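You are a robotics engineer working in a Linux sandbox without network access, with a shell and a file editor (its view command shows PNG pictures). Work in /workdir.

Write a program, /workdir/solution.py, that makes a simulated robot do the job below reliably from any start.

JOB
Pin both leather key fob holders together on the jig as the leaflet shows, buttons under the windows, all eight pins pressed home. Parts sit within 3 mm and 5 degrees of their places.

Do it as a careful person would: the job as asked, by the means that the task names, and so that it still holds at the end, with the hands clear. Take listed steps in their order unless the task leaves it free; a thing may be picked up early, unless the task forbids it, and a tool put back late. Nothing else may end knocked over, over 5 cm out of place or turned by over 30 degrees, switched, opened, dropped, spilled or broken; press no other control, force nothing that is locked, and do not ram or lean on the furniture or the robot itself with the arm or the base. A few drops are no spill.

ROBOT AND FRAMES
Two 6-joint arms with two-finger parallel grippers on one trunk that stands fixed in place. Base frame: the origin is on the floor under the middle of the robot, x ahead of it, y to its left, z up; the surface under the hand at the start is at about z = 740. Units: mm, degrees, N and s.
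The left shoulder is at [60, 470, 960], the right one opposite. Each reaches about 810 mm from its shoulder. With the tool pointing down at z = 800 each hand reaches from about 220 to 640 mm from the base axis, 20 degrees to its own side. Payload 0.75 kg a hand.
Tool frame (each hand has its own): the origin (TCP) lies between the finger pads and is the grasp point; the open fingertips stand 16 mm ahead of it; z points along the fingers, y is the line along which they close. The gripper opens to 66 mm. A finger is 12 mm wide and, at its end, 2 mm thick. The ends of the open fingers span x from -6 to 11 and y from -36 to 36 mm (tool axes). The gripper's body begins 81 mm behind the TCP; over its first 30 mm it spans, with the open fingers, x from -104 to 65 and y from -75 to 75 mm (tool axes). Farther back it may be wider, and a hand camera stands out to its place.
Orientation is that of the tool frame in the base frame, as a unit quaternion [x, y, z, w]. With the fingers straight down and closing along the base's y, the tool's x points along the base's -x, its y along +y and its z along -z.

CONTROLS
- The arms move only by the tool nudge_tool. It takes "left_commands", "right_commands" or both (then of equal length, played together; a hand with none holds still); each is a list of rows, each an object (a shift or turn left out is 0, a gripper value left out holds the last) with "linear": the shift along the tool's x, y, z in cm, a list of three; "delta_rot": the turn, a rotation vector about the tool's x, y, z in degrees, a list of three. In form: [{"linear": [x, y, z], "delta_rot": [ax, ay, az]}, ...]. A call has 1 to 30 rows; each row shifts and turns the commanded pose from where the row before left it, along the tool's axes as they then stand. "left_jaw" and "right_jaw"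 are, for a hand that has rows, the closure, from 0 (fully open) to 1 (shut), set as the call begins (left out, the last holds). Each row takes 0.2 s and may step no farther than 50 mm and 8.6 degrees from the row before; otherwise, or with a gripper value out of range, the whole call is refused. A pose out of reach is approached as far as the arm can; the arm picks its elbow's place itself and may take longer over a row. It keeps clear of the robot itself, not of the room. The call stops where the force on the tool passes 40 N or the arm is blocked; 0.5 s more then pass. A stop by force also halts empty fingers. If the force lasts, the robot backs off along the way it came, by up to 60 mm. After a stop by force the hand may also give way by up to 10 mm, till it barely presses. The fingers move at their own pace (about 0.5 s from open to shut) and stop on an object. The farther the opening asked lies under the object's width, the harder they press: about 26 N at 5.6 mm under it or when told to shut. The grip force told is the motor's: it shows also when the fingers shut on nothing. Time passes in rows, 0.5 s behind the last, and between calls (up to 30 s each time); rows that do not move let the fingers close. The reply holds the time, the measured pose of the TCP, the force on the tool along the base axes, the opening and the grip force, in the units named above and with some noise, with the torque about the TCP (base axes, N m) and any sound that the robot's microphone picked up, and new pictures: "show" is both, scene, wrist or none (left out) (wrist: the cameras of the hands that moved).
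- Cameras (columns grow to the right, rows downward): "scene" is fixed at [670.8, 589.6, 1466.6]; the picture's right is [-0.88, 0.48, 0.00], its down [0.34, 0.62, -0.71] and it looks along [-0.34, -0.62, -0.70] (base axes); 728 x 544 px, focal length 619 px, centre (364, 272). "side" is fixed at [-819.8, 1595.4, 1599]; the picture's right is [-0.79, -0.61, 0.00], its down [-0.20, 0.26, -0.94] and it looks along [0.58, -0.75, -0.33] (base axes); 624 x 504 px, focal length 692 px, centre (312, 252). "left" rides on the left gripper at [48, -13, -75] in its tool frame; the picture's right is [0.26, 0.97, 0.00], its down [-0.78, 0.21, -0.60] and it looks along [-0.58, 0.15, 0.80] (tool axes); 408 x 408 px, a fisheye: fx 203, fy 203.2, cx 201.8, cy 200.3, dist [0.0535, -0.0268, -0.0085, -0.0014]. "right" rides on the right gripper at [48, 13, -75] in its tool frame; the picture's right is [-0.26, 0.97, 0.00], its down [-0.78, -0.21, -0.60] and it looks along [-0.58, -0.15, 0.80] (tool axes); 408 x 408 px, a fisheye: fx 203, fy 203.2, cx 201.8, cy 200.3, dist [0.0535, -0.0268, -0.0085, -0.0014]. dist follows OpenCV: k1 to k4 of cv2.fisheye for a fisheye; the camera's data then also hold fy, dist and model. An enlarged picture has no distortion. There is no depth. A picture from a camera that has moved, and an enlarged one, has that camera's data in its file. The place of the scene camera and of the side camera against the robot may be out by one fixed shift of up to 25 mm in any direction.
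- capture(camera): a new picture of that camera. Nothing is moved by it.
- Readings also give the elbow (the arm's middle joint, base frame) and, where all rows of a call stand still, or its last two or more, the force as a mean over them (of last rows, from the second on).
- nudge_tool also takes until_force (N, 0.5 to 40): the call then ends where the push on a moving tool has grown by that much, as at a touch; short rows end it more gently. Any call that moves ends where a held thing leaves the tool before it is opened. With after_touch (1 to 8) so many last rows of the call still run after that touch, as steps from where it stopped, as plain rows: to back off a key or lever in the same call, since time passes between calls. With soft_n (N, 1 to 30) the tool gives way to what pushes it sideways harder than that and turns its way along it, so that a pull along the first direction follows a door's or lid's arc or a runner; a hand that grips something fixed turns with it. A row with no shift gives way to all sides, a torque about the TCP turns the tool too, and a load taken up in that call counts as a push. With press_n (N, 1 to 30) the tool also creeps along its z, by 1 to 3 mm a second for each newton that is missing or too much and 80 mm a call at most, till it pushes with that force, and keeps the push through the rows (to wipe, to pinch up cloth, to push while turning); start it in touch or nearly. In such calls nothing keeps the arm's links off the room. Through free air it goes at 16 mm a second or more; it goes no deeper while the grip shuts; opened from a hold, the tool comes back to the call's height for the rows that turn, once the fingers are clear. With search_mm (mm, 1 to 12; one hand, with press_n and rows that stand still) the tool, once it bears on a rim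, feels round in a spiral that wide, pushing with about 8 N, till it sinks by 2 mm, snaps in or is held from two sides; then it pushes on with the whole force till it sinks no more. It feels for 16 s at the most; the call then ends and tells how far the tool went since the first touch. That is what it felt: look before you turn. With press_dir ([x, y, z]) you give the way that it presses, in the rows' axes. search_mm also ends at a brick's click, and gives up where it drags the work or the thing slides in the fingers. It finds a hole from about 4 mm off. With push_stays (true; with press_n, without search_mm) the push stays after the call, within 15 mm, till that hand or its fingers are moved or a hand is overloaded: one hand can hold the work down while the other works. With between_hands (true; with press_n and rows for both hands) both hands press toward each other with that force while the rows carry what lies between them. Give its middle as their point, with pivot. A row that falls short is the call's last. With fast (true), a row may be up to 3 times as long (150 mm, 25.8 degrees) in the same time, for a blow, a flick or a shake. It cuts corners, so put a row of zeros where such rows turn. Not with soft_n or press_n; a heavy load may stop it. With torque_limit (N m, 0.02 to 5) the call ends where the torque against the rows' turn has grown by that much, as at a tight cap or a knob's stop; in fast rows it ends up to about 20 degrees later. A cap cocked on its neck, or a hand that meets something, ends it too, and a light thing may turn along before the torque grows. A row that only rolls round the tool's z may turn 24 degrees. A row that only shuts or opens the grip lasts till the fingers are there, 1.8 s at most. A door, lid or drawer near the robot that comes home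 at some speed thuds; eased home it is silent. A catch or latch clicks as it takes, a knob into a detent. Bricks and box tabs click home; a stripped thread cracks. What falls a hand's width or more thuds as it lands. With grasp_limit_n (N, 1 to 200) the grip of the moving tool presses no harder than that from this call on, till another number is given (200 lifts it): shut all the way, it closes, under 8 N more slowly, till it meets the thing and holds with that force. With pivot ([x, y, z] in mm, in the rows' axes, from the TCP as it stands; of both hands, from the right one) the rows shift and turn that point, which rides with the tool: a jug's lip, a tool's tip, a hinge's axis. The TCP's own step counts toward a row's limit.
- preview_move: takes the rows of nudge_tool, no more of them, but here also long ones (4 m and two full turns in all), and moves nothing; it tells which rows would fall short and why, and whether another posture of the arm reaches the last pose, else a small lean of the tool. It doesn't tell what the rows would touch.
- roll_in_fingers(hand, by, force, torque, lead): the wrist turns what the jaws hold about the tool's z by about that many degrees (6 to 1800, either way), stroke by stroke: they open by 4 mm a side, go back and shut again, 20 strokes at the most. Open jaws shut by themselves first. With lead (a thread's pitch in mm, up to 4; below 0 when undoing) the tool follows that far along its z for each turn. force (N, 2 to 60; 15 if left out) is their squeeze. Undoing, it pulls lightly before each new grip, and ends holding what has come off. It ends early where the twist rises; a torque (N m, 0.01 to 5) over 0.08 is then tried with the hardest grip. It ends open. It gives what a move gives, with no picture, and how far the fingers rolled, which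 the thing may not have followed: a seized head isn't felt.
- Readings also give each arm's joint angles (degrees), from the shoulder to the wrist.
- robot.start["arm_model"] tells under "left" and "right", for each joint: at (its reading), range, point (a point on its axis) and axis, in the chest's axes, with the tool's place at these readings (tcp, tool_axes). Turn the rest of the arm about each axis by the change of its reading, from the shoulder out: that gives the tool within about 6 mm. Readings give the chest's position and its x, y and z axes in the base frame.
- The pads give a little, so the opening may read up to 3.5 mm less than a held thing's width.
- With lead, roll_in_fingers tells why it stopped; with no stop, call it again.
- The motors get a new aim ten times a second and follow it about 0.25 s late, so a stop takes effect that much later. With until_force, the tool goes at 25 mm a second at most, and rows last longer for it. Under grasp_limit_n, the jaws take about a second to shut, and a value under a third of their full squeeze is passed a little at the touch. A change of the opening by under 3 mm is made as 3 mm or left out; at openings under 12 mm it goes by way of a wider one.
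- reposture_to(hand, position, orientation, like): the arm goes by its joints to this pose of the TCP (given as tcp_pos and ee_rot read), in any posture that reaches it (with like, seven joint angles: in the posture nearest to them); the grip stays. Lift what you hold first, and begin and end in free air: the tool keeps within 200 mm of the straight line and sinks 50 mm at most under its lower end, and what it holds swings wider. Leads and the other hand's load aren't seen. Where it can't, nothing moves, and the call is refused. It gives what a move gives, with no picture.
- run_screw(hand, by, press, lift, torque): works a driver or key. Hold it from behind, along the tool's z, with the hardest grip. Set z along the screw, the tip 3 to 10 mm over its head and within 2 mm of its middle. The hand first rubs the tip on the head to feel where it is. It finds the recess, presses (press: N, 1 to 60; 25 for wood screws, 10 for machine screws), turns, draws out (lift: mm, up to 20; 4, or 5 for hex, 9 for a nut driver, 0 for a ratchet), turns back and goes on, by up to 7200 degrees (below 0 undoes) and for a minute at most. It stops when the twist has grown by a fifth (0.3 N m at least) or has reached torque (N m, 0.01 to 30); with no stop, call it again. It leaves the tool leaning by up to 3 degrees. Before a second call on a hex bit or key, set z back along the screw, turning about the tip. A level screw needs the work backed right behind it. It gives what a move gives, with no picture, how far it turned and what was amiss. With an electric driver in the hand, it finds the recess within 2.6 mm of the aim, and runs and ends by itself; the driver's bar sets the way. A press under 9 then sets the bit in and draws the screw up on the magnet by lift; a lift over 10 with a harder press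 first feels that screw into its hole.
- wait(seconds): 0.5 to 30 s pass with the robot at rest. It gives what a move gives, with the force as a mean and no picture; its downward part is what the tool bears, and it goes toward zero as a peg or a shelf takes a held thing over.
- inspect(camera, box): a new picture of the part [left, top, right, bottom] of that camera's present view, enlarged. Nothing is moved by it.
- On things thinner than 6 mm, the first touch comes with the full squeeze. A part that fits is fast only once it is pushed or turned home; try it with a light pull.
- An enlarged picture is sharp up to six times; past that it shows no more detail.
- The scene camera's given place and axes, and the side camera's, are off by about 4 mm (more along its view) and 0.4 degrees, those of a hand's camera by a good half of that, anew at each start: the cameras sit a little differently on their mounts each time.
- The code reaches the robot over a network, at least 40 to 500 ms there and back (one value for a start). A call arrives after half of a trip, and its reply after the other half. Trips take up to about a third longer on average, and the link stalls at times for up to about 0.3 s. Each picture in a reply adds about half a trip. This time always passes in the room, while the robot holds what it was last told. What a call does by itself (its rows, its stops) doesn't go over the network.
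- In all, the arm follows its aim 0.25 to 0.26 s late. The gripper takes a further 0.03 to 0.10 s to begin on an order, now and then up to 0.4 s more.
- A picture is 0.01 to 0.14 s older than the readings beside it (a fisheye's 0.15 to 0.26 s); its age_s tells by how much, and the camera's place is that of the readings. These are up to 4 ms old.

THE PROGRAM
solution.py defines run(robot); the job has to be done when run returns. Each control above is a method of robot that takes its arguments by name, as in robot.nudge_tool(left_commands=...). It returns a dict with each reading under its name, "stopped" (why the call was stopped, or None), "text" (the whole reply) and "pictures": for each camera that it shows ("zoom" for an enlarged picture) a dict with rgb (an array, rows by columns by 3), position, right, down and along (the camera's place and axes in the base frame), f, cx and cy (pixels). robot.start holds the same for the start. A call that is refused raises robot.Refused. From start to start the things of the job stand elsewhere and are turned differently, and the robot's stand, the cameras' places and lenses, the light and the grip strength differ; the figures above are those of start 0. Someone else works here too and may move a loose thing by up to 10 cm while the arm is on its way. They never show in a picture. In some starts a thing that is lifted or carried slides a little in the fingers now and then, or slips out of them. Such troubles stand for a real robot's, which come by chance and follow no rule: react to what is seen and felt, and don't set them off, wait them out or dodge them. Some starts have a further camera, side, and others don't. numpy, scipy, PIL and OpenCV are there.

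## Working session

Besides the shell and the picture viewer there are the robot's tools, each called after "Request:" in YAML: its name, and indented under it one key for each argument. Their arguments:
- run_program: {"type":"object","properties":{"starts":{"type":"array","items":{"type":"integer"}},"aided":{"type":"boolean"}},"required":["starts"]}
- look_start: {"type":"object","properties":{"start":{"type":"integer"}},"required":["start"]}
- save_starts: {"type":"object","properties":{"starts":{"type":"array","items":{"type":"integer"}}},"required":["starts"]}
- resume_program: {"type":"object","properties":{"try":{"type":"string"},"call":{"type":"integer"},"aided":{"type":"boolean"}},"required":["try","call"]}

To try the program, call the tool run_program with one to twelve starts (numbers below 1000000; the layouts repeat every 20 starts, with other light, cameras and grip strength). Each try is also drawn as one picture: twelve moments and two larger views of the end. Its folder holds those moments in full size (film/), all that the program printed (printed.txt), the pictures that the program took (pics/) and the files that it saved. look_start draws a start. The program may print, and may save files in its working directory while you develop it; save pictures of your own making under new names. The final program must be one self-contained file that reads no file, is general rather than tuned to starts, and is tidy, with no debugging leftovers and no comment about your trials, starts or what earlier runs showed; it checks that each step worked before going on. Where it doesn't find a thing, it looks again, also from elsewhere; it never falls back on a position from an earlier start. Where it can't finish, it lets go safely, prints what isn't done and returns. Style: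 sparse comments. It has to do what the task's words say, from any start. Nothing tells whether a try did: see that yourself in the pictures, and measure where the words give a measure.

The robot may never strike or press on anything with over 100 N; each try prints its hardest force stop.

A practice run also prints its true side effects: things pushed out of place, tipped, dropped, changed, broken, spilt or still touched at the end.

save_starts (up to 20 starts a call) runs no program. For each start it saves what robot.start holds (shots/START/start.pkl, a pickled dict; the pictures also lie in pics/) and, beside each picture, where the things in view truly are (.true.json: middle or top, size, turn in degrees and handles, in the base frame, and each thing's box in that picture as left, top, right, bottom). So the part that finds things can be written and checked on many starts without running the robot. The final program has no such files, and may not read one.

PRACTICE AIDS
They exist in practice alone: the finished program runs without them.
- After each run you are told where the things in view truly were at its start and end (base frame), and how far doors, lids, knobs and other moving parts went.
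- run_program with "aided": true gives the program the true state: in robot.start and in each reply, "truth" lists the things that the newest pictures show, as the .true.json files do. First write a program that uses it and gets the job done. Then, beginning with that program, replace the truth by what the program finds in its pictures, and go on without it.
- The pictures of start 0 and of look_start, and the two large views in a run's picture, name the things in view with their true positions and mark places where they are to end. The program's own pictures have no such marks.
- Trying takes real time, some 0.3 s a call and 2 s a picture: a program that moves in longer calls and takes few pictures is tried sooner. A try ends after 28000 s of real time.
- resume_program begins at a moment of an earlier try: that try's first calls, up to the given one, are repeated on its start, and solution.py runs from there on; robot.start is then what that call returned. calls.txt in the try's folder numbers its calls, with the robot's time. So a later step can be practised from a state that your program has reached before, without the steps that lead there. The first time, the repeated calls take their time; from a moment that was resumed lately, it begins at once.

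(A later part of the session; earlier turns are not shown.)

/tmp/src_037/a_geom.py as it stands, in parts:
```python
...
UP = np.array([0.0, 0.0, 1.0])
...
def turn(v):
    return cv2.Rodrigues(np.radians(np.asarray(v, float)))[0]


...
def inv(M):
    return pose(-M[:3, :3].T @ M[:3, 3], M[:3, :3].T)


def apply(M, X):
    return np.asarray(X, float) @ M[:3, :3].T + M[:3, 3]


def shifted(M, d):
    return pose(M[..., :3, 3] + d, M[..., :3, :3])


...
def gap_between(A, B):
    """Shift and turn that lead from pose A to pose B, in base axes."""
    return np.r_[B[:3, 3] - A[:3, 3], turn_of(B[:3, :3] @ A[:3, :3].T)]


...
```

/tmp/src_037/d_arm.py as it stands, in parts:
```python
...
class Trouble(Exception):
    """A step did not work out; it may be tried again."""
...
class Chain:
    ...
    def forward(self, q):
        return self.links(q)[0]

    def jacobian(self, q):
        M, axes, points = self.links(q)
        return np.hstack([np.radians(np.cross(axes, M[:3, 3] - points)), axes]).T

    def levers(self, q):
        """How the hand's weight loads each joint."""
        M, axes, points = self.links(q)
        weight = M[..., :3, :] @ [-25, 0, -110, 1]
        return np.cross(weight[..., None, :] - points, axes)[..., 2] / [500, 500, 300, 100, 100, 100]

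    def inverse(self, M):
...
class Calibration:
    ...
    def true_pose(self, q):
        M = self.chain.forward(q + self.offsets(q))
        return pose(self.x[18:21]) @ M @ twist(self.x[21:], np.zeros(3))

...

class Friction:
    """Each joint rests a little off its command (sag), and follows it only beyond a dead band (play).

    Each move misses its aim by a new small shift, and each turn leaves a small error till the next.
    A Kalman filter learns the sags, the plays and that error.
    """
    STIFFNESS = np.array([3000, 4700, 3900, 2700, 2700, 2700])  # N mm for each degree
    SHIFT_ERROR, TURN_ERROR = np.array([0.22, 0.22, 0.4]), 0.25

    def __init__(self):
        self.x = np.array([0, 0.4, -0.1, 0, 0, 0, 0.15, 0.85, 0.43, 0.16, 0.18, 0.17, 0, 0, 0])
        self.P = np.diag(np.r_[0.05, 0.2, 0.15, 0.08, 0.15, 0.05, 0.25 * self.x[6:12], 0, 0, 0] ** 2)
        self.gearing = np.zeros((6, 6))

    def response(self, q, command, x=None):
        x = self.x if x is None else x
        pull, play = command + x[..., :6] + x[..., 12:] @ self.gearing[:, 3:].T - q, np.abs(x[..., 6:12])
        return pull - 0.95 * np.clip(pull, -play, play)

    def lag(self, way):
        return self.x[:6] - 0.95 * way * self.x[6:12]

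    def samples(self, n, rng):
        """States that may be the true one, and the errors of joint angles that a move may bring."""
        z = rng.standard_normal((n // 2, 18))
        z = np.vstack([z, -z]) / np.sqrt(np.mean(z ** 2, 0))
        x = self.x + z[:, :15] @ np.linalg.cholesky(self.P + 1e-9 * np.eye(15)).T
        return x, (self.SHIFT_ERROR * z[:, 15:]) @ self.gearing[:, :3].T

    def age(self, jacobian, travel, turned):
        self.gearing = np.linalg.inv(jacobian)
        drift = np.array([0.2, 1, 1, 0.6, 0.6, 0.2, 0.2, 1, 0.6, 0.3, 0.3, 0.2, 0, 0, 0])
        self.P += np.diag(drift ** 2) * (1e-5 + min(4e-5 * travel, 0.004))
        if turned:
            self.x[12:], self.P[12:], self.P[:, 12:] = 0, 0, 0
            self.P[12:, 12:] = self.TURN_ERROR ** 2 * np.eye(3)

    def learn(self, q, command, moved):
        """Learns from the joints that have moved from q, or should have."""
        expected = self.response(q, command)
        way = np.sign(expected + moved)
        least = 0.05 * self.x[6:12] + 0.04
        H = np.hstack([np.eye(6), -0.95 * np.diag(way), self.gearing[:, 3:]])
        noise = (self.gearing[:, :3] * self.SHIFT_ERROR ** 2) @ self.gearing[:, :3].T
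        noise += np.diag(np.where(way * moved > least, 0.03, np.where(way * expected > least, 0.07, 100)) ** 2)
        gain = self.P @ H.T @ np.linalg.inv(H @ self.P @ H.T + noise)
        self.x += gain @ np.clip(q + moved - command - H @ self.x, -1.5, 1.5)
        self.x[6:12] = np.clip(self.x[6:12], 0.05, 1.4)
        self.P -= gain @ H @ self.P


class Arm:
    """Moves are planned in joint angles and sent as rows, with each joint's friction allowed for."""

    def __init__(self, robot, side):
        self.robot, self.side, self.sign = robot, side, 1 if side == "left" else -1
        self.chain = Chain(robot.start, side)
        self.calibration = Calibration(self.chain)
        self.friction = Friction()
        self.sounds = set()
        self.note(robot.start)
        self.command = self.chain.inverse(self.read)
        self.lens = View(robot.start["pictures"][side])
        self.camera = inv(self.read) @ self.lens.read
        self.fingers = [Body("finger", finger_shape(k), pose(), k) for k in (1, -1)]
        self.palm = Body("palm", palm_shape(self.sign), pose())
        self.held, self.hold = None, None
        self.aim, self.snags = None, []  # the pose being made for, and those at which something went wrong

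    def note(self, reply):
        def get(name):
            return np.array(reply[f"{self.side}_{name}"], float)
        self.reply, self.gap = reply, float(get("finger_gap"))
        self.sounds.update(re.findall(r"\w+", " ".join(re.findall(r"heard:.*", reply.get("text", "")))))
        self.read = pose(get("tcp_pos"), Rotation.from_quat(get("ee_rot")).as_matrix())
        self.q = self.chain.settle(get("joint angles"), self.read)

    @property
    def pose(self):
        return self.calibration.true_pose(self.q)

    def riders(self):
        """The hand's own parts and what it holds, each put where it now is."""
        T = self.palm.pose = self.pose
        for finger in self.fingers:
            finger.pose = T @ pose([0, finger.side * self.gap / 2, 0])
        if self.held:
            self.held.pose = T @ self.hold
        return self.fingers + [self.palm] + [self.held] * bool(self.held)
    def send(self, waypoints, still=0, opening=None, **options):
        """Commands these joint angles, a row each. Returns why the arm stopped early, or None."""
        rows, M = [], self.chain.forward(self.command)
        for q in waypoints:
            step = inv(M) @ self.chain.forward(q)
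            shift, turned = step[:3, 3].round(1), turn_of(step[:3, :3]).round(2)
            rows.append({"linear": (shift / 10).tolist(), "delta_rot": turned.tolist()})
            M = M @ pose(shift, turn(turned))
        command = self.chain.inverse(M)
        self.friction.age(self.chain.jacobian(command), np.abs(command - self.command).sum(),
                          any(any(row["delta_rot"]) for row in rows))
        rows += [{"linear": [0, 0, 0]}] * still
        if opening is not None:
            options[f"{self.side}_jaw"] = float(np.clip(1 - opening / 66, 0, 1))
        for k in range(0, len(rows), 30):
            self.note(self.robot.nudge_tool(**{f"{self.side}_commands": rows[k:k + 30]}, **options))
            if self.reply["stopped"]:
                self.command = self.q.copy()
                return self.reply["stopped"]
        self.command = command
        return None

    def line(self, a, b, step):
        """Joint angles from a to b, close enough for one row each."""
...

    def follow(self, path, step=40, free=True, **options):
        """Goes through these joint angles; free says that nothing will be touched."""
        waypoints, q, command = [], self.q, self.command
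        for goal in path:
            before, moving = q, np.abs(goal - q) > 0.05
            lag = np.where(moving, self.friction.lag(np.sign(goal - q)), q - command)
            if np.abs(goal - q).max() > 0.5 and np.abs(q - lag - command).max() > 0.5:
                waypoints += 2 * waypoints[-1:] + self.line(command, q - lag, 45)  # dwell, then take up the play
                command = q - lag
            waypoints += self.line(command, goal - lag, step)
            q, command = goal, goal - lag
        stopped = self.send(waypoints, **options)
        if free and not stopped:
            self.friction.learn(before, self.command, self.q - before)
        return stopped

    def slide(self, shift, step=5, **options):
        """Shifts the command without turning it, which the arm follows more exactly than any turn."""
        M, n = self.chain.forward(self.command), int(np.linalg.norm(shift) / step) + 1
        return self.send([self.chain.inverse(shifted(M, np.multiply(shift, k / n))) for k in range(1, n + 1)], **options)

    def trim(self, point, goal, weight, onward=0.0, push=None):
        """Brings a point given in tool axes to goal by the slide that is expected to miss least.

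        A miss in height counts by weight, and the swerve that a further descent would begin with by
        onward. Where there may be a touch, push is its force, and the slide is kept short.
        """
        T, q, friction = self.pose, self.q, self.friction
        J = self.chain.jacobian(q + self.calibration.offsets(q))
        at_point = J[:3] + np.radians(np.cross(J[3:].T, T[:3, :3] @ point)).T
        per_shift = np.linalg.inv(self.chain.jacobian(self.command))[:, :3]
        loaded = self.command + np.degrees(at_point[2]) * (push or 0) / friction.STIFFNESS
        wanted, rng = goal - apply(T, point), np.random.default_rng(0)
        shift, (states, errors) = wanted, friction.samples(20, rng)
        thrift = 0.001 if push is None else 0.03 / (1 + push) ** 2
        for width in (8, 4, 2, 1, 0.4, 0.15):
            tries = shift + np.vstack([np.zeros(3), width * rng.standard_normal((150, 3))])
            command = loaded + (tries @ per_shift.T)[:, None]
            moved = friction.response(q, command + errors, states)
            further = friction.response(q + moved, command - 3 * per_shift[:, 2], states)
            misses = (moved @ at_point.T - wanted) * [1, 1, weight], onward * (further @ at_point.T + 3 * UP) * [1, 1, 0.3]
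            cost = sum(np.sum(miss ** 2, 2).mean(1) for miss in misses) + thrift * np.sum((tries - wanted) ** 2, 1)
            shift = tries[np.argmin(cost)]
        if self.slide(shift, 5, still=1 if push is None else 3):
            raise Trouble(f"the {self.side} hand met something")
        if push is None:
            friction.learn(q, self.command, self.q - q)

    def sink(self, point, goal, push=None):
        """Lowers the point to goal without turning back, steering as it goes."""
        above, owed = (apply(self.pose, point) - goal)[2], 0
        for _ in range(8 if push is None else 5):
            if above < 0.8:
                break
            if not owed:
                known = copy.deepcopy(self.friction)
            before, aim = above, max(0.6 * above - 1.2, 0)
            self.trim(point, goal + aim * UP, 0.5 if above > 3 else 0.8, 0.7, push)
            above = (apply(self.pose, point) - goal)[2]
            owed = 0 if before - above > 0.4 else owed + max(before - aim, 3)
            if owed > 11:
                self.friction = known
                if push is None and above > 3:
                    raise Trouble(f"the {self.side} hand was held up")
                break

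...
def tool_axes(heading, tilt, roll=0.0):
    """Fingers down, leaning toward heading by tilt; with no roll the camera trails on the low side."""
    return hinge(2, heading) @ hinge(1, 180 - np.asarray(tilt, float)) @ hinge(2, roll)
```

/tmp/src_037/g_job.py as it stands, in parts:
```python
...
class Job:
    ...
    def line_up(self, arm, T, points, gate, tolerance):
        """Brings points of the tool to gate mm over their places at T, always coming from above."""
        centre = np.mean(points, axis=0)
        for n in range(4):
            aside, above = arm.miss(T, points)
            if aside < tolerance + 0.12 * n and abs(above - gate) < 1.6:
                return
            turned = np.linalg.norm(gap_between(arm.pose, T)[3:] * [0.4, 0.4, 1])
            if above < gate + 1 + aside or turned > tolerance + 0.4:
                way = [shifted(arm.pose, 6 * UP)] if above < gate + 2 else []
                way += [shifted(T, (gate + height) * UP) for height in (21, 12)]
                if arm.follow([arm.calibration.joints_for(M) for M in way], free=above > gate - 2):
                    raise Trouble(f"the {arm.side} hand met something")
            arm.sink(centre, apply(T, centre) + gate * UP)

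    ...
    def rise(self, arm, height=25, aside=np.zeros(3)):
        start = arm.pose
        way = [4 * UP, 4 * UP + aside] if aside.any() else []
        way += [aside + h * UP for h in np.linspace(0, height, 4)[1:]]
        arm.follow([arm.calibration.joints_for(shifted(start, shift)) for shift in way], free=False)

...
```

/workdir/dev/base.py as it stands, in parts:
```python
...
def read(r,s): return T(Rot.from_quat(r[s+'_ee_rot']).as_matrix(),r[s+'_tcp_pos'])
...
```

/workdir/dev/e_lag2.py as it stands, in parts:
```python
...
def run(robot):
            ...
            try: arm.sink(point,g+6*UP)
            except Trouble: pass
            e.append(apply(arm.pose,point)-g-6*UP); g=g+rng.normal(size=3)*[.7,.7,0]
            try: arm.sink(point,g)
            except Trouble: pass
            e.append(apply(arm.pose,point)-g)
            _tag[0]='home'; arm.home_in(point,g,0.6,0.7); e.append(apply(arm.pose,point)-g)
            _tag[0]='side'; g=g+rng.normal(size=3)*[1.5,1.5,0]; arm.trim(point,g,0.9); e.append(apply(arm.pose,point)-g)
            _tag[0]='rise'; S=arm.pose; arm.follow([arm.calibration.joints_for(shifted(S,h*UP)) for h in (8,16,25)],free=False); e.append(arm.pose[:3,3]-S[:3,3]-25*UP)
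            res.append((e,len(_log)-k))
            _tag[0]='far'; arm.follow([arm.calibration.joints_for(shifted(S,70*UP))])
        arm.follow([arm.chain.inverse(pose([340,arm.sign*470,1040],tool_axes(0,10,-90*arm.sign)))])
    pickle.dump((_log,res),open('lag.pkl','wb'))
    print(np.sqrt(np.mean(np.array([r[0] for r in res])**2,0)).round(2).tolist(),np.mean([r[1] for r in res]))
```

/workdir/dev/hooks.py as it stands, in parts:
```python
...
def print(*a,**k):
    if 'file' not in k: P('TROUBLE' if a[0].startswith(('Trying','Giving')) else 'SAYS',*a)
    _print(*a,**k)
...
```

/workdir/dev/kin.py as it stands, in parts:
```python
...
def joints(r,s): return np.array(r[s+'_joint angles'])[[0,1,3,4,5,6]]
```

```bash
cd /workdir; python - <<'X'
import re
s=open('src/d_arm.py').read()
a=s.index('class Friction:'); b=s.index('class Arm:')
s=s[:a]+'''class Friction:
    """Each joint sags under its load, and follows its command only beyond a dead band (play).

    A Kalman filter learns two errors of the commanded pose: one that lasts, and one that wanders as the tool moves.
    """
    STIFFNESS = np.array([3000, 4700, 3900, 2700, 2700, 2700])  # N mm for each degree
    SAG = np.array([0, 1.22, 0.46, 0.52, 0.24, 0])
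    PLAY, PLAY_BY_LOAD = np.array([0.15, 0.06, 0.42, 0.18, 0.21, 0.18]), np.array([0, 0.78, 0, 0, 0, 0])
    WANDER, FADING = np.repeat([0.75, 0.125], 3), np.repeat([0.05, 0.015], 3)

    def __init__(self, chain, q):
        self.chain, self.x, self.P = chain, np.zeros(12), np.diag(np.tile(self.WANDER, 2) ** 2)
        _, play, gearing = self.terms(q)
        unknown = np.linalg.inv(gearing[:, :6]) * 0.6 * play
        self.P[:6, :6] += unknown @ unknown.T

    def terms(self, q):
        """The sag and the play in a posture, and what the errors do to its joint angles."""
        load, G = self.chain.levers(q), np.linalg.inv(self.chain.jacobian(q))
        lever = self.chain.forward(q)[:3, 3] - self.chain.shoulder
        gearing = np.hstack([G[:, :3], G[:, 3:] + np.radians(np.cross(lever, G[:, :3])), G])
        return self.SAG * load, self.PLAY + self.PLAY_BY_LOAD * np.abs(load), gearing

    def lag(self, q, way):
        sag, play, gearing = self.terms(q)
        return sag + gearing[:, :6] @ self.x[:6] - way * play

    def response(self, pull, play):
        return pull - np.clip(0.94 * pull, -play, play)

    def errors(self, distances):
        """For moves of these lengths, samples of the errors that they may end with."""
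        z = np.random.default_rng(0).standard_normal((12, 18))
        z = np.vstack([z, -z]) / np.sqrt(np.mean(z ** 2, 0))
        now = self.x + z[:, :12] @ np.linalg.cholesky(self.P + 1e-9 * np.eye(12)).T
        keep = np.exp(-np.outer(distances, np.r_[np.zeros(6), self.FADING]))[:, None]
        return keep * now + np.sqrt(1 - keep ** 2) * np.tile(self.WANDER * z[:, 12:], 2)

    def age(self, distance, angle):
        keep = np.exp(-np.r_[np.full(6, 1e-5 * distance), self.FADING * distance + np.repeat([0.02, 0.7], 3) * angle])
        self.x[6:] *= keep[6:]
        self.P = self.P * np.outer(keep, keep) + np.diag((1 - keep ** 2) * np.tile(self.WANDER, 2) ** 2)

    def learn(self, q, command, way):
        """Learns from the joints that trail their command; way is 0 for the others."""
        sag, play, H = self.terms(q)
        gain = self.P @ H.T @ np.linalg.inv(H @ self.P @ H.T + np.diag(np.where(way, 0.055, 100) ** 2))
        self.x += gain @ np.clip(q - command - sag + way * play - H @ self.x, -1.5, 1.5)
        self.P -= gain @ H @ self.P


'''+s[b:]
s=s.replace('''        self.friction = Friction()
        self.sounds = set()
        self.note(robot.start)
        self.command = self.chain.inverse(self.read)
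''','''        self.sounds = set()
        self.note(robot.start)
        self.take_over()
''')
s=s.replace('''    @property
    def pose(self):
        return self.calibration.true_pose(self.q)
''','''    def take_over(self):
        """Goes on from an arm at rest, whose command is known only to within the play of its joints."""
        self.friction = Friction(self.chain, self.q)
        self.command = self.q - 0.75 * self.friction.lag(self.q, 0)

    @property
    def pose(self):
        return self.calibration.true_pose(self.q)
''')
s=s.replace('''            M = M @ pose(shift, turn(turned))
        command = self.chain.inverse(M)
        self.friction.age(self.chain.jacobian(command), np.abs(command - self.command).sum(),
                          any(any(row["delta_rot"]) for row in rows))
''','''            M = M @ pose(shift, turn(turned))
            self.friction.age(np.linalg.norm(shift), np.linalg.norm(turned))
''')
s=s.replace('''                self.command = self.q.copy()
                return self.reply["stopped"]
        self.command = command
''','''                self.take_over()
                return self.reply["stopped"]
        self.command = self.chain.inverse(M)
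''')
a=s.index('    def follow('); b=s.index('    def slide(')
s=s[:a]+'''    def follow(self, path, step=40, **options):
        """Goes through these joint angles, which end in free air."""
        waypoints, q, command = [], self.q, self.command
        for goal in path:
            change = goal - q
            lag, take_up = (np.where(np.abs(change) > 0.05, self.friction.lag(at, np.sign(change)), q - command)
                            for at in (goal, q))
            if np.abs(change).max() > 0.5 and np.abs(q - take_up - command).max() > 0.5:
                waypoints += 2 * waypoints[-1:] + self.line(command, q - take_up, 45)  # dwell, then take up the play
                command = q - take_up
            waypoints += self.line(command, goal - lag, step)
            q, command = goal, goal - lag
        stopped = self.send(waypoints, **options)
        if not stopped:
            self.friction.learn(self.q, self.command, np.sign(change) * (np.abs(change) > 0.3))
        return stopped

'''+s[b:]
a=s.index('        per_shift = np.linalg.inv('); b=s.index('    def sink(')
s=s[:a]+'''        sag, play, gearing = friction.terms(q)
        per_shift = np.linalg.inv(self.chain.jacobian(self.command))[:, :3]
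        pull = self.command + sag - q + np.degrees(at_point[2]) * (push or 0) / friction.STIFFNESS
        shift = wanted = goal - apply(T, point)
        rng, thrift = np.random.default_rng(0), 0.001 if push is None else 0.03 / (1 + push) ** 2
        for width in (8, 4, 2, 1, 0.4, 0.15):
            tries = shift + np.vstack([np.zeros(3), width * rng.standard_normal((150, 3))])
            pulls = pull + (tries @ per_shift.T)[:, None] + friction.errors(np.linalg.norm(tries, axis=1)) @ gearing.T
            moved = friction.response(pulls, play)
            swerve = friction.response(pulls - moved - 3 * per_shift[:, 2], play) @ at_point.T + 3 * UP
            misses = (moved @ at_point.T - wanted) * [1, 1, weight], onward * swerve * [1, 1, 0.3]
            cost = sum(np.sum(miss ** 2, 2).mean(1) for miss in misses) + thrift * np.sum((tries - wanted) ** 2, 1)
            best = np.argmin(cost)
            shift, expected = tries[best], moved[best].mean(0)
        if self.slide(shift, 5, still=1 if push is None else 3):
            raise Trouble(f"the {self.side} hand met something")
        if push is None:
            way = np.sign(expected + self.q - q)
            friction.learn(self.q, self.command, way * (np.maximum(way * (self.q - q), way * expected) > 0.07 * play + 0.05))

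'''+s[b:]
open('src/d_arm.py','w').write(s)
s=open('src/g_job.py').read()
s=s.replace(", free=above > gate - 2)",")").replace(", free=False)",")")
open('src/g_job.py','w').write(s)
s=open('dev/e_lag2.py').read().replace(",free=False","")
s=s.replace('''        arm.follow([arm.chain.inverse(pose([340,arm.sign*470,1040],tool_axes(0,10,-90*arm.sign)))])
''','''        T=pose([330,arm.sign*480,790],tool_axes(0,10,-90*arm.sign)); arm.follow([arm.chain.inverse(shifted(T,h*UP)) for h in (200,0)])
        for f in (8,20):
            print('stop',arm.slide([0,0,-70],5,until_force=f),arm.read[:3,3],(arm.q-arm.command).round(2))
            for h in (10,30,10,0):
                G=shifted(T,h*UP); arm.follow([arm.chain.inverse(G)]); print('  ',gap_between(G,arm.read).round(1),arm.friction.x.round(1))
        arm.follow([arm.chain.inverse(pose([340,arm.sign*470,1040],tool_axes(0,10,-90*arm.sign)))])
''')
open('dev/e_lag2.py','w').write(s)
X
grep -n "free" src/*.py | grep -v "free_places\|free place\|Free places\|freedom"; UPTO=d dev/mk.sh dev/e_lag2.py
```

```text
src/d_arm.py:260:        """Goes through these joint angles, which end in free air."""
```

Request:
run_program:
  starts: [33,27,18,5]
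  aided: true

```text
start 33: the program ran to its end; ended at 618 s after 355 calls; force stops 0; side effects: none; picture: runs/040_start33/film.png
truly, at the start (base frame, mm): plain shell middle [605.0, 120.0, 763.0], turned 0.0 degrees; car remote middle [464.0, 141.0, 761.0], turned -32.0 degrees; ring welt middle [589.0, 208.0, 761.0], turned 0.0 degrees; window shell middle [605.0, 296.0, 765.0], turned 0.0 degrees; plain shell middle [605.0, -190.0, 763.0], turned 0.0 degrees; car remote middle [450.0, -98.0, 761.0], turned 61.0 degrees; ring welt middle [589.0, -278.0, 761.0], turned 0.0 degrees; window shell middle [605.0, -366.0, 765.0], turned 0.0 degrees; stitching pin middle [732.0, 246.0, 746.0], turned 95.0 degrees; stitching pin middle [399.0, 55.0, 751.0], turned 59.0 degrees; stitching pin middle [417.0, 250.0, 758.0], turned -64.0 degrees; stitching pin middle [542.0, 288.0, 758.0], turned -7.0 degrees; stitching pin middle [645.0, -97.0, 758.0], turned -83.0 degrees; stitching pin middle [485.0, -279.0, 758.0], turned -18.0 degrees; stitching pin middle [450.0, -191.0, 758.0], turned 70.0 degrees; stitching pin middle [400.0, -112.0, 758.0], turned -74.0 degrees
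truly, at the end (base frame, mm): plain shell middle [605.0, 120.0, 763.0], turned 0.0 degrees; car remote middle [464.0, 141.0, 761.0], turned -32.0 degrees; ring welt middle [589.0, 208.0, 761.0], turned 0.0 degrees; window shell middle [605.0, 296.0, 765.0], turned 0.0 degrees; plain shell middle [605.0, -190.0, 763.0], turned 0.0 degrees; car remote middle [450.0, -98.0, 761.0], turned 61.0 degrees; ring welt middle [589.0, -278.0, 761.0], turned 0.0 degrees; window shell middle [605.0, -366.0, 765.0], turned 0.0 degrees; stitching pin middle [732.0, 246.0, 746.0], turned 95.0 degrees; stitching pin middle [399.0, 55.0, 751.0], turned 59.0 degrees; stitching pin middle [417.0, 250.0, 758.0], turned -64.0 degrees; stitching pin middle [542.0, 288.0, 758.0], turned -7.0 degrees; stitching pin middle [645.0, -97.0, 758.0], turned -83.0 degrees; stitching pin middle [485.0, -279.0, 758.0], turned -18.0 degrees; stitching pin middle [450.0, -191.0, 758.0], turned 70.0 degrees; stitching pin middle [400.0, -112.0, 758.0], turned -74.0 degrees
 as much as was asked; the commanded pose now lies on the row's line, as far along as the tool got [327.3 479.2 762.7] [ 0.    0.46  0.14 -0.03  0.03  0.  ]
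   [ 2.2  1.  -3.3 -0.2 -0.4  0.1] [ 1.4  0.4 -2.6 -0.  -0.2 -0.   0.1  0.3 -1.5 -0.1 -0.2 -0. ]
   [ 0.4  0.8  1.2 -0.  -0.1  0. ] [ 1.5  0.7 -2.1 -0.  -0.2 -0.   0.2  0.4  0.5 -0.1 -0.  -0. ]
   [-0.7  0.7  2.4  0.   0.1 -0.6] [ 1.3  0.7 -1.4 -0.  -0.2 -0.  -0.3  0.1  1.7 -0.   0.1 -0. ]
   [-1.6  0.2  1.   0.1  0.2 -0.2] [ 1.   0.8 -1.3 -0.  -0.2 -0.  -0.9  0.1  1.1 -0.   0.  -0. ]
stop stopped in row 8 (left hand): the force on the tool changed by as much as was asked; the commanded pose now lies on the row's line, as far along as the tool got [327.3 479.4 762.9] [ 0.    0.46  0.14 -0.03  0.03  0.  ]
   [ 1.5  1.7 -1.1 -0.2  0.1 -0.1] [ 1.3  0.1 -0.4 -0.   0.1 -0.   0.5  0.  -0.2 -0.   0.1 -0. ]
   [ 0.  -0.1  2.1  0.2 -0.6 -0.3] [ 0.8  0.7 -0.5  0.1 -0.1 -0.2 -0.6  0.1  0.6  0.1 -0.2 -0.1]
   [-0.9  0.7  2.1  0.1  0.   0.1] [ 0.5  0.7  0.1  0.1 -0.1 -0.2 -0.6  0.   1.4  0.   0.  -0. ]
   [-1.5 -0.7  0.6 -0.   0.3  0.2] [ 0.6  0.7  0.2  0.1 -0.1 -0.2 -0.1  0.   1.2 -0.   0.1 -0. ]
stop stopped in row 9 (right hand): the force on the tool changed by as much as was asked; the commanded pose now lies on the row's line, as far along as the tool got [ 329.5 -479.8  761.4] [0.   0.46 0.14 0.03 0.03 0.  ]
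   [ 0.9 -0.7 -0.3 -0.4 -0.3 -0.2] [ 0.4  0.3 -0.9 -0.2 -0.2  0.  -0.1  0.3 -0.4 -0.2 -0.1 -0. ]
   [ 0.6  0.7 -1.1  0.  -0.2 -0.1] [ 0.6  0.5 -1.5 -0.1 -0.3 -0.   0.1  0.4 -0.9 -0.  -0.1 -0.1]
   [-1.5  0.6  1.1  0.   0.1 -0.1] [ 0.2  0.6 -0.9 -0.1 -0.2 -0.  -0.7  0.3  0.8  0.   0.  -0. ]
   [-1.6  0.4  1.1  0.  -0.1 -0.1] [ 0.   0.6 -0.8 -0.1 -0.3 -0.  -0.9  0.2  1.   0.  -0.  -0. ]
stop stopped in row 9 (right hand): the force on the tool changed by as much as was asked; the commanded pose now lies on the row's line, as far along as the tool got [ 327.9 -481.   761.7] [0.   0.46 0.14 0.03 0.03 0.  ]
   [ 1.3  0.  -1.2 -0.1  0.4 -0. ] [ 1.3 -0.  -0.2 -0.   0.2  0.   0.6  0.  -0.1 -0.   0.1 -0. ]
   [-0.7 -0.4  0.4 -0.  -0.2  0.1] [ 0.8  0.  -0.3 -0.   0.1 -0.  -0.6  0.  -0.1 -0.  -0.1 -0. ]
   [-1.7 -0.1  0.  -0.3  0.   0.4] [ 0.3  0.  -0.2 -0.   0.1 -0.  -1.   0.   0.1 -0.  -0.1 -0. ]
   [ 0.7  0.3  1.6 -0.  -0.1  0.4] [ 0.3 -0.5  0.  -0.   0.1  0.1 -0.5 -0.6  0.9  0.   0.   0.1]
[[1.38, 1.08, 1.18], [0.5, 0.46, 0.63], [0.52, 0.5, 0.63], [0.3, 0.31, 0.38], [0.59, 0.43, 0.62], [0.85, 0.82, 1.25]] 9.25

start 27: the program ran to its end; ended at 554 s after 347 calls; force stops 0; side effects: none; picture: runs/040_start27/film.png
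truly, at the start (base frame, mm): plain shell middle [555.0, 70.0, 763.0], turned 0.0 degrees; car remote middle [464.0, 81.0, 761.0], turned -31.0 degrees; ring welt middle [539.0, 158.0, 761.0], turned 0.0 degrees; window shell middle [555.0, 246.0, 765.0], turned 0.0 degrees; plain shell middle [555.0, -240.0, 763.0], turned 0.0 degrees; car remote middle [420.0, -235.0, 761.0], turned 0.0 degrees; ring welt middle [539.0, -328.0, 761.0], turned 0.0 degrees; window shell middle [555.0, -416.0, 765.0], turned 0.0 degrees; stitching pin middle [346.0, 158.0, 758.0], turned -158.0 degrees; stitching pin middle [487.0, 277.0, 758.0], turned 70.0 degrees; stitching pin middle [327.0, 11.0, 746.0], turned -8.0 degrees; stitching pin middle [316.0, 98.0, 746.0], turned 9.0 degrees; stitching pin middle [429.0, -336.0, 758.0], turned 49.0 degrees; stitching pin middle [585.0, -148.0, 758.0], turned 144.0 degrees; stitching pin middle [445.0, -385.0, 758.0], turned 105.0 degrees; stitching pin middle [351.0, -281.0, 758.0], turned 165.0 degrees
truly, at the end (base frame, mm): plain shell middle [555.0, 70.0, 763.0], turned 0.0 degrees; car remote middle [464.0, 81.0, 761.0], turned -31.0 degrees; ring welt middle [539.0, 158.0, 761.0], turned 0.0 degrees; window shell middle [555.0, 246.0, 765.0], turned 0.0 degrees; plain shell middle [555.0, -240.0, 763.0], turned 0.0 degrees; car remote middle [420.0, -235.0, 761.0], turned 0.0 degrees; ring welt middle [539.0, -328.0, 761.0], turned 0.0 degrees; window shell middle [555.0, -416.0, 765.0], turned 0.0 degrees; stitching pin middle [346.0, 158.0, 758.0], turned -158.0 degrees; stitching pin middle [487.0, 277.0, 758.0], turned 70.0 degrees; stitching pin middle [327.0, 11.0, 746.0], turned -8.0 degrees; stitching pin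 middle [316.0, 98.0, 746.0], turned 9.0 degrees; stitching pin middle [429.0, -336.0, 758.0], turned 49.0 degrees; stitching pin middle [585.0, -148.0, 758.0], turned 144.0 degrees; stitching pin middle [445.0, -385.0, 758.0], turned 105.0 degrees; stitching pin middle [351.0, -281.0, 758.0], turned 165.0 degrees
as was asked; the commanded pose now lies on the row's line, as far along as the tool got [328.7 480.5 762.2] [ 0.    0.46  0.14 -0.03  0.03  0.  ]
   [-0.9 -0.2 -0.7  0.2  0.   0.3] [-0.5 -0.7 -0.2  0.1  0.1  0.1 -0.2 -0.4 -0.2  0.1 -0.   0.1]
   [-0.1 -0.2  0.1  0.2  0.   0.3] [-0.5 -0.9 -0.1  0.1  0.1  0.1 -0.  -0.5  0.1  0.1 -0.   0.1]
   [ 0.5  0.7  1.9  0.1 -0.3  0. ] [-0.6 -0.7  0.   0.1 -0.   0.1 -0.1  0.3  0.9  0.  -0.1 -0. ]
   [0.2 1.1 0.9 0.1 0.  0. ] [-0.6 -0.7  0.1  0.1 -0.   0.1  0.1  0.2  0.7  0.  -0.  -0. ]
stop stopped in row 9 (left hand): the force on the tool changed by as much as was asked; the commanded pose now lies on the row's line, as far along as the tool got [330.8 480.5 761.9] [ 0.    0.46  0.14 -0.04  0.03  0.  ]
   [-0.7 -0.5  0.2  0.1 -0.1 -0.5] [-0.6  0.8 -0.1  0.1 -0.1 -0.1 -0.3  0.5 -0.1  0.  -0.1 -0.1]
   [ 0.7 -0.8  0.5  0.  -0.1 -0.2] [-0.4  0.9 -0.2  0.1 -0.1 -0.1  0.2  0.3  0.1 -0.  -0.  -0.1]
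   [-0.6 -0.3  1.1 -0.2 -0.4  0.2] [-0.8  0.9 -0.3  0.1 -0.2 -0.1 -0.7  0.   0.4  0.  -0.2 -0. ]
   [ 0.2 -0.1 -0.2  0.   0.1 -0.4] [-0.6  0.9 -0.2  0.1 -0.2 -0.1  0.2  0.   0.  -0.   0.1 -0. ]
stop stopped in row 8 (right hand): the force on the tool changed by as much as was asked; the commanded pose now lies on the row's line, as far along as the tool got [ 329.  -481.4  762.1] [0.   0.46 0.14 0.03 0.03 0.  ]
   [ 0.4  0.3 -0.8  0.  -0.1 -0.1] [ 0.2  0.2 -0.6  0.1 -0.  -0.  -0.   0.1 -0.4  0.  -0.  -0. ]
   [ 0.6  0.9  0.1 -0.1 -0.1  0.1] [ 0.4  0.4 -0.8  0.  -0.1 -0.   0.1  0.3 -0.2 -0.1 -0.1 -0. ]
   [ 0.   0.6 -0.9 -0.3 -0.1  0.2] [ 0.4  0.3 -1.1 -0.  -0.1 -0.  -0.1 -0.1 -0.6 -0.1 -0.1  0. ]
   [-0.3  0.4  0.1 -0.1 -0.1  0.1] [ 0.3  0.3 -1.  -0.  -0.1 -0.  -0.2 -0.1 -0.  -0.1 -0.1  0. ]
stop stopped in row 9 (right hand): the force on the tool changed by as much as was asked; the commanded pose now lies on the row's line, as far along as the tool got [ 330.3 -480.6  762.2] [0.   0.46 0.14 0.03 0.03 0.  ]
   [-0.5  0.7 -0.8 -0.  -0.1  0.1] [-0.3  0.  -0.3  0.   0.  -0.  -0.1  0.  -0.3 -0.  -0.  -0. ]
   [ 0.6  0.2 -0.5  0.2  0.   0.1] [ 0.  -0.2 -0.5  0.1  0.  -0.   0.3 -0.2 -0.3  0.1 -0.   0. ]
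   [-0.2  0.5 -0.4  0.1  0.   0.2] [-0.1 -0.4 -0.6  0.1  0.   0.  -0.1 -0.3 -0.3  0.1 -0.   0. ]
   [-0.3  0.3 -0.6  0.1  0.   0.2] [-0.1 -0.4 -0.6  0.1  0.   0.  -0.1 -0.2 -0.5  0.1 -0.   0. ]
[[1.26, 1.19, 1.09], [0.44, 0.43, 0.53], [0.37, 0.49, 0.56], [0.26, 0.29, 0.47], [0.5, 0.54, 0.62], [0.56, 0.66, 0.94]] 9.142857142857142

start 18: the program ran to its end; ended at 587 s after 356 calls; force stops 0; side effects: none; picture: runs/040_start18/film.png
truly, at the start (base frame, mm): plain shell middle [505.0, 120.0, 763.0], turned 0.0 degrees; car remote middle [577.0, 27.0, 761.0], turned -173.0 degrees; ring welt middle [488.0, 208.0, 761.0], turned 0.0 degrees; window shell middle [505.0, 296.0, 765.0], turned 0.0 degrees; plain shell middle [505.0, -190.0, 763.0], turned 0.0 degrees; car remote middle [581.0, -98.0, 761.0], turned -123.0 degrees; ring welt middle [489.0, -278.0, 761.0], turned 0.0 degrees; window shell middle [505.0, -366.0, 765.0], turned 0.0 degrees; stitching pin middle [323.0, -133.0, 758.0], turned -28.0 degrees; stitching pin middle [298.0, 175.0, 758.0], turned 55.0 degrees; stitching pin middle [307.0, 82.0, 758.0], turned 11.0 degrees; stitching pin middle [375.0, 366.0, 746.0], turned 35.0 degrees; stitching pin middle [371.0, -163.0, 758.0], turned 27.0 degrees; stitching pin middle [401.0, -308.0, 758.0], turned 63.0 degrees; stitching pin middle [438.0, -220.0, 758.0], turned 13.0 degrees; stitching pin middle [382.0, -423.0, 758.0], turned 3.0 degrees
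truly, at the end (base frame, mm): plain shell middle [505.0, 120.0, 763.0], turned 0.0 degrees; car remote middle [577.0, 27.0, 761.0], turned -173.0 degrees; ring welt middle [488.0, 208.0, 761.0], turned 0.0 degrees; window shell middle [505.0, 296.0, 765.0], turned 0.0 degrees; plain shell middle [505.0, -190.0, 763.0], turned 0.0 degrees; car remote middle [581.0, -98.0, 761.0], turned -123.0 degrees; ring welt middle [489.0, -278.0, 761.0], turned 0.0 degrees; window shell middle [505.0, -366.0, 765.0], turned 0.0 degrees; stitching pin middle [323.0, -133.0, 758.0], turned -28.0 degrees; stitching pin middle [298.0, 175.0, 758.0], turned 55.0 degrees; stitching pin middle [307.0, 82.0, 758.0], turned 11.0 degrees; stitching pin middle [375.0, 366.0, 746.0], turned 35.0 degrees; stitching pin middle [371.0, -163.0, 758.0], turned 27.0 degrees; stitching pin middle [401.0, -308.0, 758.0], turned 63.0 degrees; stitching pin middle [438.0, -220.0, 758.0], turned 13.0 degrees; stitching pin middle [382.0, -423.0, 758.0], turned 3.0 degrees
 as much as was asked; the commanded pose now lies on the row's line, as far along as the tool got [328.5 480.  761.6] [ 0.    0.46  0.14 -0.03  0.03  0.  ]
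   [-0.7  0.6 -0.5 -0.   0.1  0.2] [-0.3 -0.1  0.2 -0.   0.1  0.  -0.  -0.  -0.  -0.   0.   0. ]
   [ 0.3  1.   0.6 -0.   0.1  0.2] [-0.2 -0.2  0.4 -0.   0.1  0.   0.2 -0.1  0.4 -0.   0.   0. ]
   [-1.9  0.1  1.6 -0.   0.4  0. ] [-0.6 -0.2  1.3 -0.   0.2  0.  -0.7 -0.   1.5 -0.   0.2  0. ]
   [-1.5  0.  -0.7  0.   0.4 -0.1] [-0.4 -0.2  1.3 -0.1  0.3  0.   0.2  0.   0.3 -0.   0.2 -0. ]
stop stopped in row 9 (left hand): the force on the tool changed by as much as was asked; the commanded pose now lies on the row's line, as far along as the tool got [329.  480.2 761.4] [ 0.    0.46  0.14 -0.03  0.03  0.  ]
   [-2.1 -0.1  1.  -0.   0.1  0.2] [-1.4 -0.4  1.  -0.1  0.1  0.  -0.4 -0.2  0.4 -0.   0.   0. ]
   [-0.2  0.1  0.7 -0.  -0.2  0.2] [-1.5 -0.4  0.9 -0.1  0.   0.  -0.5 -0.1  0.2 -0.  -0.1  0. ]
   [-0.5 -0.3  0.2 -0.1  0.   0.2] [-1.6 -0.4  1.1 -0.1  0.1  0.  -0.2 -0.   0.3 -0.   0.   0. ]
   [-0.4 -0.1 -0.1  0.1  0.2  0.2] [-1.5 -0.4  1.2 -0.1  0.1  0.   0.1 -0.   0.1 -0.   0.1  0. ]
stop stopped in row 8 (right hand): the force on the tool changed by as much as was asked; the commanded pose now lies on the row's line, as far along as the tool got [ 328.  -481.1  761.8] [0.   0.46 0.14 0.03 0.03 0.  ]
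   [-0.8  0.8  0.5  0.   0.4 -0.4] [-0.2  1.1  1.1  0.1  0.3 -0.2  0.2  0.5  0.6 -0.   0.1 -0.1]
   [ 0.5  0.1 -0.3  0.   0.1 -0.1] [-0.1  1.1  1.   0.1  0.3 -0.2  0.3  0.1 -0.1 -0.   0.1 -0.1]
   [-0.9  0.1  1.6 -0.   0.2 -0.4] [-0.3  1.2  1.6  0.   0.3 -0.2 -0.3  0.2  1.1 -0.   0.1 -0. ]
   [-0.2 -0.2  0.8 -0.   0.2 -0.4] [-0.2  1.2  1.7  0.   0.3 -0.2  0.   0.3  0.9 -0.1  0.1 -0. ]
stop stopped in row 9 (right hand): the force on the tool changed by as much as was asked; the commanded pose now lies on the row's line, as far along as the tool got [ 329.6 -480.3  761.8] [0.   0.46 0.14 0.03 0.03 0.  ]
   [ 1.6 -0.6  0.  -0.1  0.1 -0.3] [ 1.1  0.2 -0.2 -0.  -0.  -0.   0.4  0.1  0.1 -0.   0.1 -0. ]
   [ 0.8 -0.9  0.5 -0.2  0.  -0. ] [ 1.3  0.2 -0.1 -0.  -0.1 -0.   0.4  0.   0.2 -0.   0.  -0. ]
   [-1.8  0.1  0.7 -0.4 -0.1 -0.1] [ 0.6  0.5 -0.1 -0.1 -0.1 -0.  -1.   0.4  0.4 -0.3 -0.1 -0.1]
   [ 0.1 -0.4  0.6 -0.3 -0.1 -0.1] [ 0.6  0.5 -0.  -0.2 -0.1 -0.1 -0.5  0.   0.3 -0.2 -0.  -0. ]
[[1.01, 1.05, 0.93], [0.52, 0.56, 0.83], [0.48, 0.5, 0.5], [0.33, 0.25, 0.39], [0.62, 0.54, 0.62], [0.7, 0.99, 0.79]] 9.25

start 5: the program ran to its end; ended at 549 s after 351 calls; force stops 0; side effects: none; picture: runs/040_start5/film.png
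truly, at the start (base frame, mm): plain shell middle [505.0, 120.0, 763.0], turned 0.0 degrees; car remote middle [360.0, 133.0, 761.0], turned 102.0 degrees; ring welt middle [489.0, 208.0, 761.0], turned 0.0 degrees; window shell middle [505.0, 296.0, 765.0], turned 0.0 degrees; plain shell middle [505.0, -190.0, 763.0], turned 0.0 degrees; car remote middle [577.0, -25.0, 761.0], turned -66.0 degrees; ring welt middle [489.0, -278.0, 761.0], turned 0.0 degrees; window shell middle [505.0, -366.0, 765.0], turned 0.0 degrees; stitching pin middle [439.0, 310.0, 758.0], turned 68.0 degrees; stitching pin middle [303.0, 148.0, 758.0], turned 85.0 degrees; stitching pin middle [588.0, 322.0, 752.0], turned -6.0 degrees; stitching pin middle [291.0, 33.0, 746.0], turned 84.0 degrees; stitching pin middle [370.0, -109.0, 758.0], turned 42.0 degrees; stitching pin middle [429.0, -203.0, 758.0], turned -76.0 degrees; stitching pin middle [392.0, -331.0, 758.0], turned 20.0 degrees; stitching pin middle [302.0, -180.0, 752.0], turned -167.0 degrees
truly, at the end (base frame, mm): plain shell middle [505.0, 120.0, 763.0], turned 0.0 degrees; car remote middle [360.0, 133.0, 761.0], turned 102.0 degrees; ring welt middle [489.0, 208.0, 761.0], turned 0.0 degrees; window shell middle [505.0, 296.0, 765.0], turned 0.0 degrees; plain shell middle [505.0, -190.0, 763.0], turned 0.0 degrees; car remote middle [577.0, -25.0, 761.0], turned -66.0 degrees; ring welt middle [489.0, -278.0, 761.0], turned 0.0 degrees; window shell middle [505.0, -366.0, 765.0], turned 0.0 degrees; stitching pin middle [439.0, 310.0, 758.0], turned 68.0 degrees; stitching pin middle [303.0, 148.0, 758.0], turned 85.0 degrees; stitching pin middle [588.0, 322.0, 752.0], turned -6.0 degrees; stitching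 pin middle [291.0, 33.0, 746.0], turned 84.0 degrees; stitching pin middle [370.0, -109.0, 758.0], turned 42.0 degrees; stitching pin middle [429.0, -203.0, 758.0], turned -76.0 degrees; stitching pin middle [392.0, -331.0, 758.0], turned 20.0 degrees; stitching pin middle [302.0, -180.0, 752.0], turned -167.0 degrees
asked; the commanded pose now lies on the row's line, as far along as the tool got [329.3 480.8 761.9] [ 0.    0.46  0.14 -0.03  0.03  0.  ]
   [ 2.1  0.6 -0.2  0.2 -0.2 -0.5] [ 1.2  0.1 -0.7  0.  -0.2  0.   0.3  0.  -0.2  0.  -0.   0. ]
   [-0.5  0.2 -0.8  0.2 -0.2 -0.6] [ 1.   0.4 -1.1 -0.  -0.2 -0.  -0.3  0.2 -0.6 -0.1 -0.1 -0. ]
   [-1.  -0.9 -0.3  0.1 -0.1 -0.5] [ 0.6  1.  -1.2  0.  -0.2 -0.1 -0.7  0.4 -0.2 -0.  -0.1 -0.1]
   [ 0.3  0.   0.2  0.2 -0.2 -0.2] [ 0.6  1.  -1.2  0.  -0.2 -0.1 -0.5  0.3 -0.1 -0.  -0.1 -0. ]
stop stopped in row 9 (left hand): the force on the tool changed by as much as was asked; the commanded pose now lies on the row's line, as far along as the tool got [330.4 479.4 762. ] [ 0.    0.46  0.14 -0.03  0.03  0.  ]
   [ 0.1  0.4  1.2 -0.1 -0.1 -0.5] [-0.2  1.3  0.4 -0.  -0.1 -0.1 -0.1  0.9  0.3 -0.1  0.  -0.1]
   [ 2.   0.7 -0.4 -0.1 -0.1 -0.3] [ 0.6  1.8  0.1 -0.1 -0.1 -0.1  0.8  0.9 -0.3 -0.1  0.  -0.1]
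   [-0.6  0.1  0.9  0.2 -0.2 -0.1] [ 0.2  1.8  0.2 -0.  -0.2 -0.2 -0.5  0.2  0.5  0.1 -0.1 -0. ]
   [-0.3 -0.2  0.   0.2 -0.1 -0.3] [ 0.2  1.9  0.1  0.  -0.2 -0.2 -0.3  0.5  0.1  0.1 -0.1 -0.1]
stop stopped in row 8 (right hand): the force on the tool changed by as much as was asked; the commanded pose now lies on the row's line, as far along as the tool got [ 328.8 -481.6  761.6] [0.   0.46 0.14 0.03 0.03 0.  ]
   [-1.3 -2.   1.3  0.1 -0.1 -0.1] [-1.1 -0.8  0.7  0.  -0.1 -0.1 -0.4 -0.8  0.3  0.1 -0.   0. ]
   [ 1.  -0.6 -0.1  0.1 -0.1 -0.2] [-0.7 -0.7  0.5  0.  -0.1 -0.2  0.3 -0.3 -0.1  0.1 -0.  -0. ]
   [ 1.3  0.2  0.3 -0.1 -0.1 -0.1] [-0.3 -0.7  0.4  0.  -0.1 -0.2  0.6 -0.1  0.   0.  -0.  -0. ]
   [ 1.1  0.6 -1.   0.  -0.1 -0. ] [-0.2 -0.5  0.1  0.  -0.2 -0.2  0.7  0.2 -0.8 -0.  -0.  -0. ]
stop stopped in row 8 (right hand): the force on the tool changed by as much as was asked; the commanded pose now lies on the row's line, as far along as the tool got [ 330.4 -479.4  762.1] [0.   0.46 0.14 0.03 0.03 0.  ]
   [ 1.2  0.3 -2.1  0.1 -0.3  0.3] [ 0.8 -0.7 -1.6  0.  -0.1  0.1 -0.  -0.4 -0.9  0.1 -0.1  0.1]
   [ 1.2  1.5 -0.6 -0.2 -0.5 -0.3] [ 1.   0.2 -2.3 -0.  -0.3 -0.   0.1  1.1 -0.9 -0.1 -0.2 -0.1]
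   [-0.6  0.4  1.6 -0.2 -0.1 -0. ] [ 0.8  0.3 -1.7 -0.1 -0.3 -0.  -0.3  0.4  1.  -0.1  0.  -0. ]
   [-0.6  0.3  1.4 -0.1  0.  -0.1] [ 0.7  0.4 -1.6 -0.  -0.3 -0.  -0.4  0.4  1.2 -0.1  0.  -0. ]
[[1.34, 1.47, 1.49], [0.37, 0.41, 0.38], [0.48, 0.45, 0.53], [0.32, 0.35, 0.38], [0.48, 0.87, 0.63], [0.79, 0.84, 1.19]] 9.107142857142858
```

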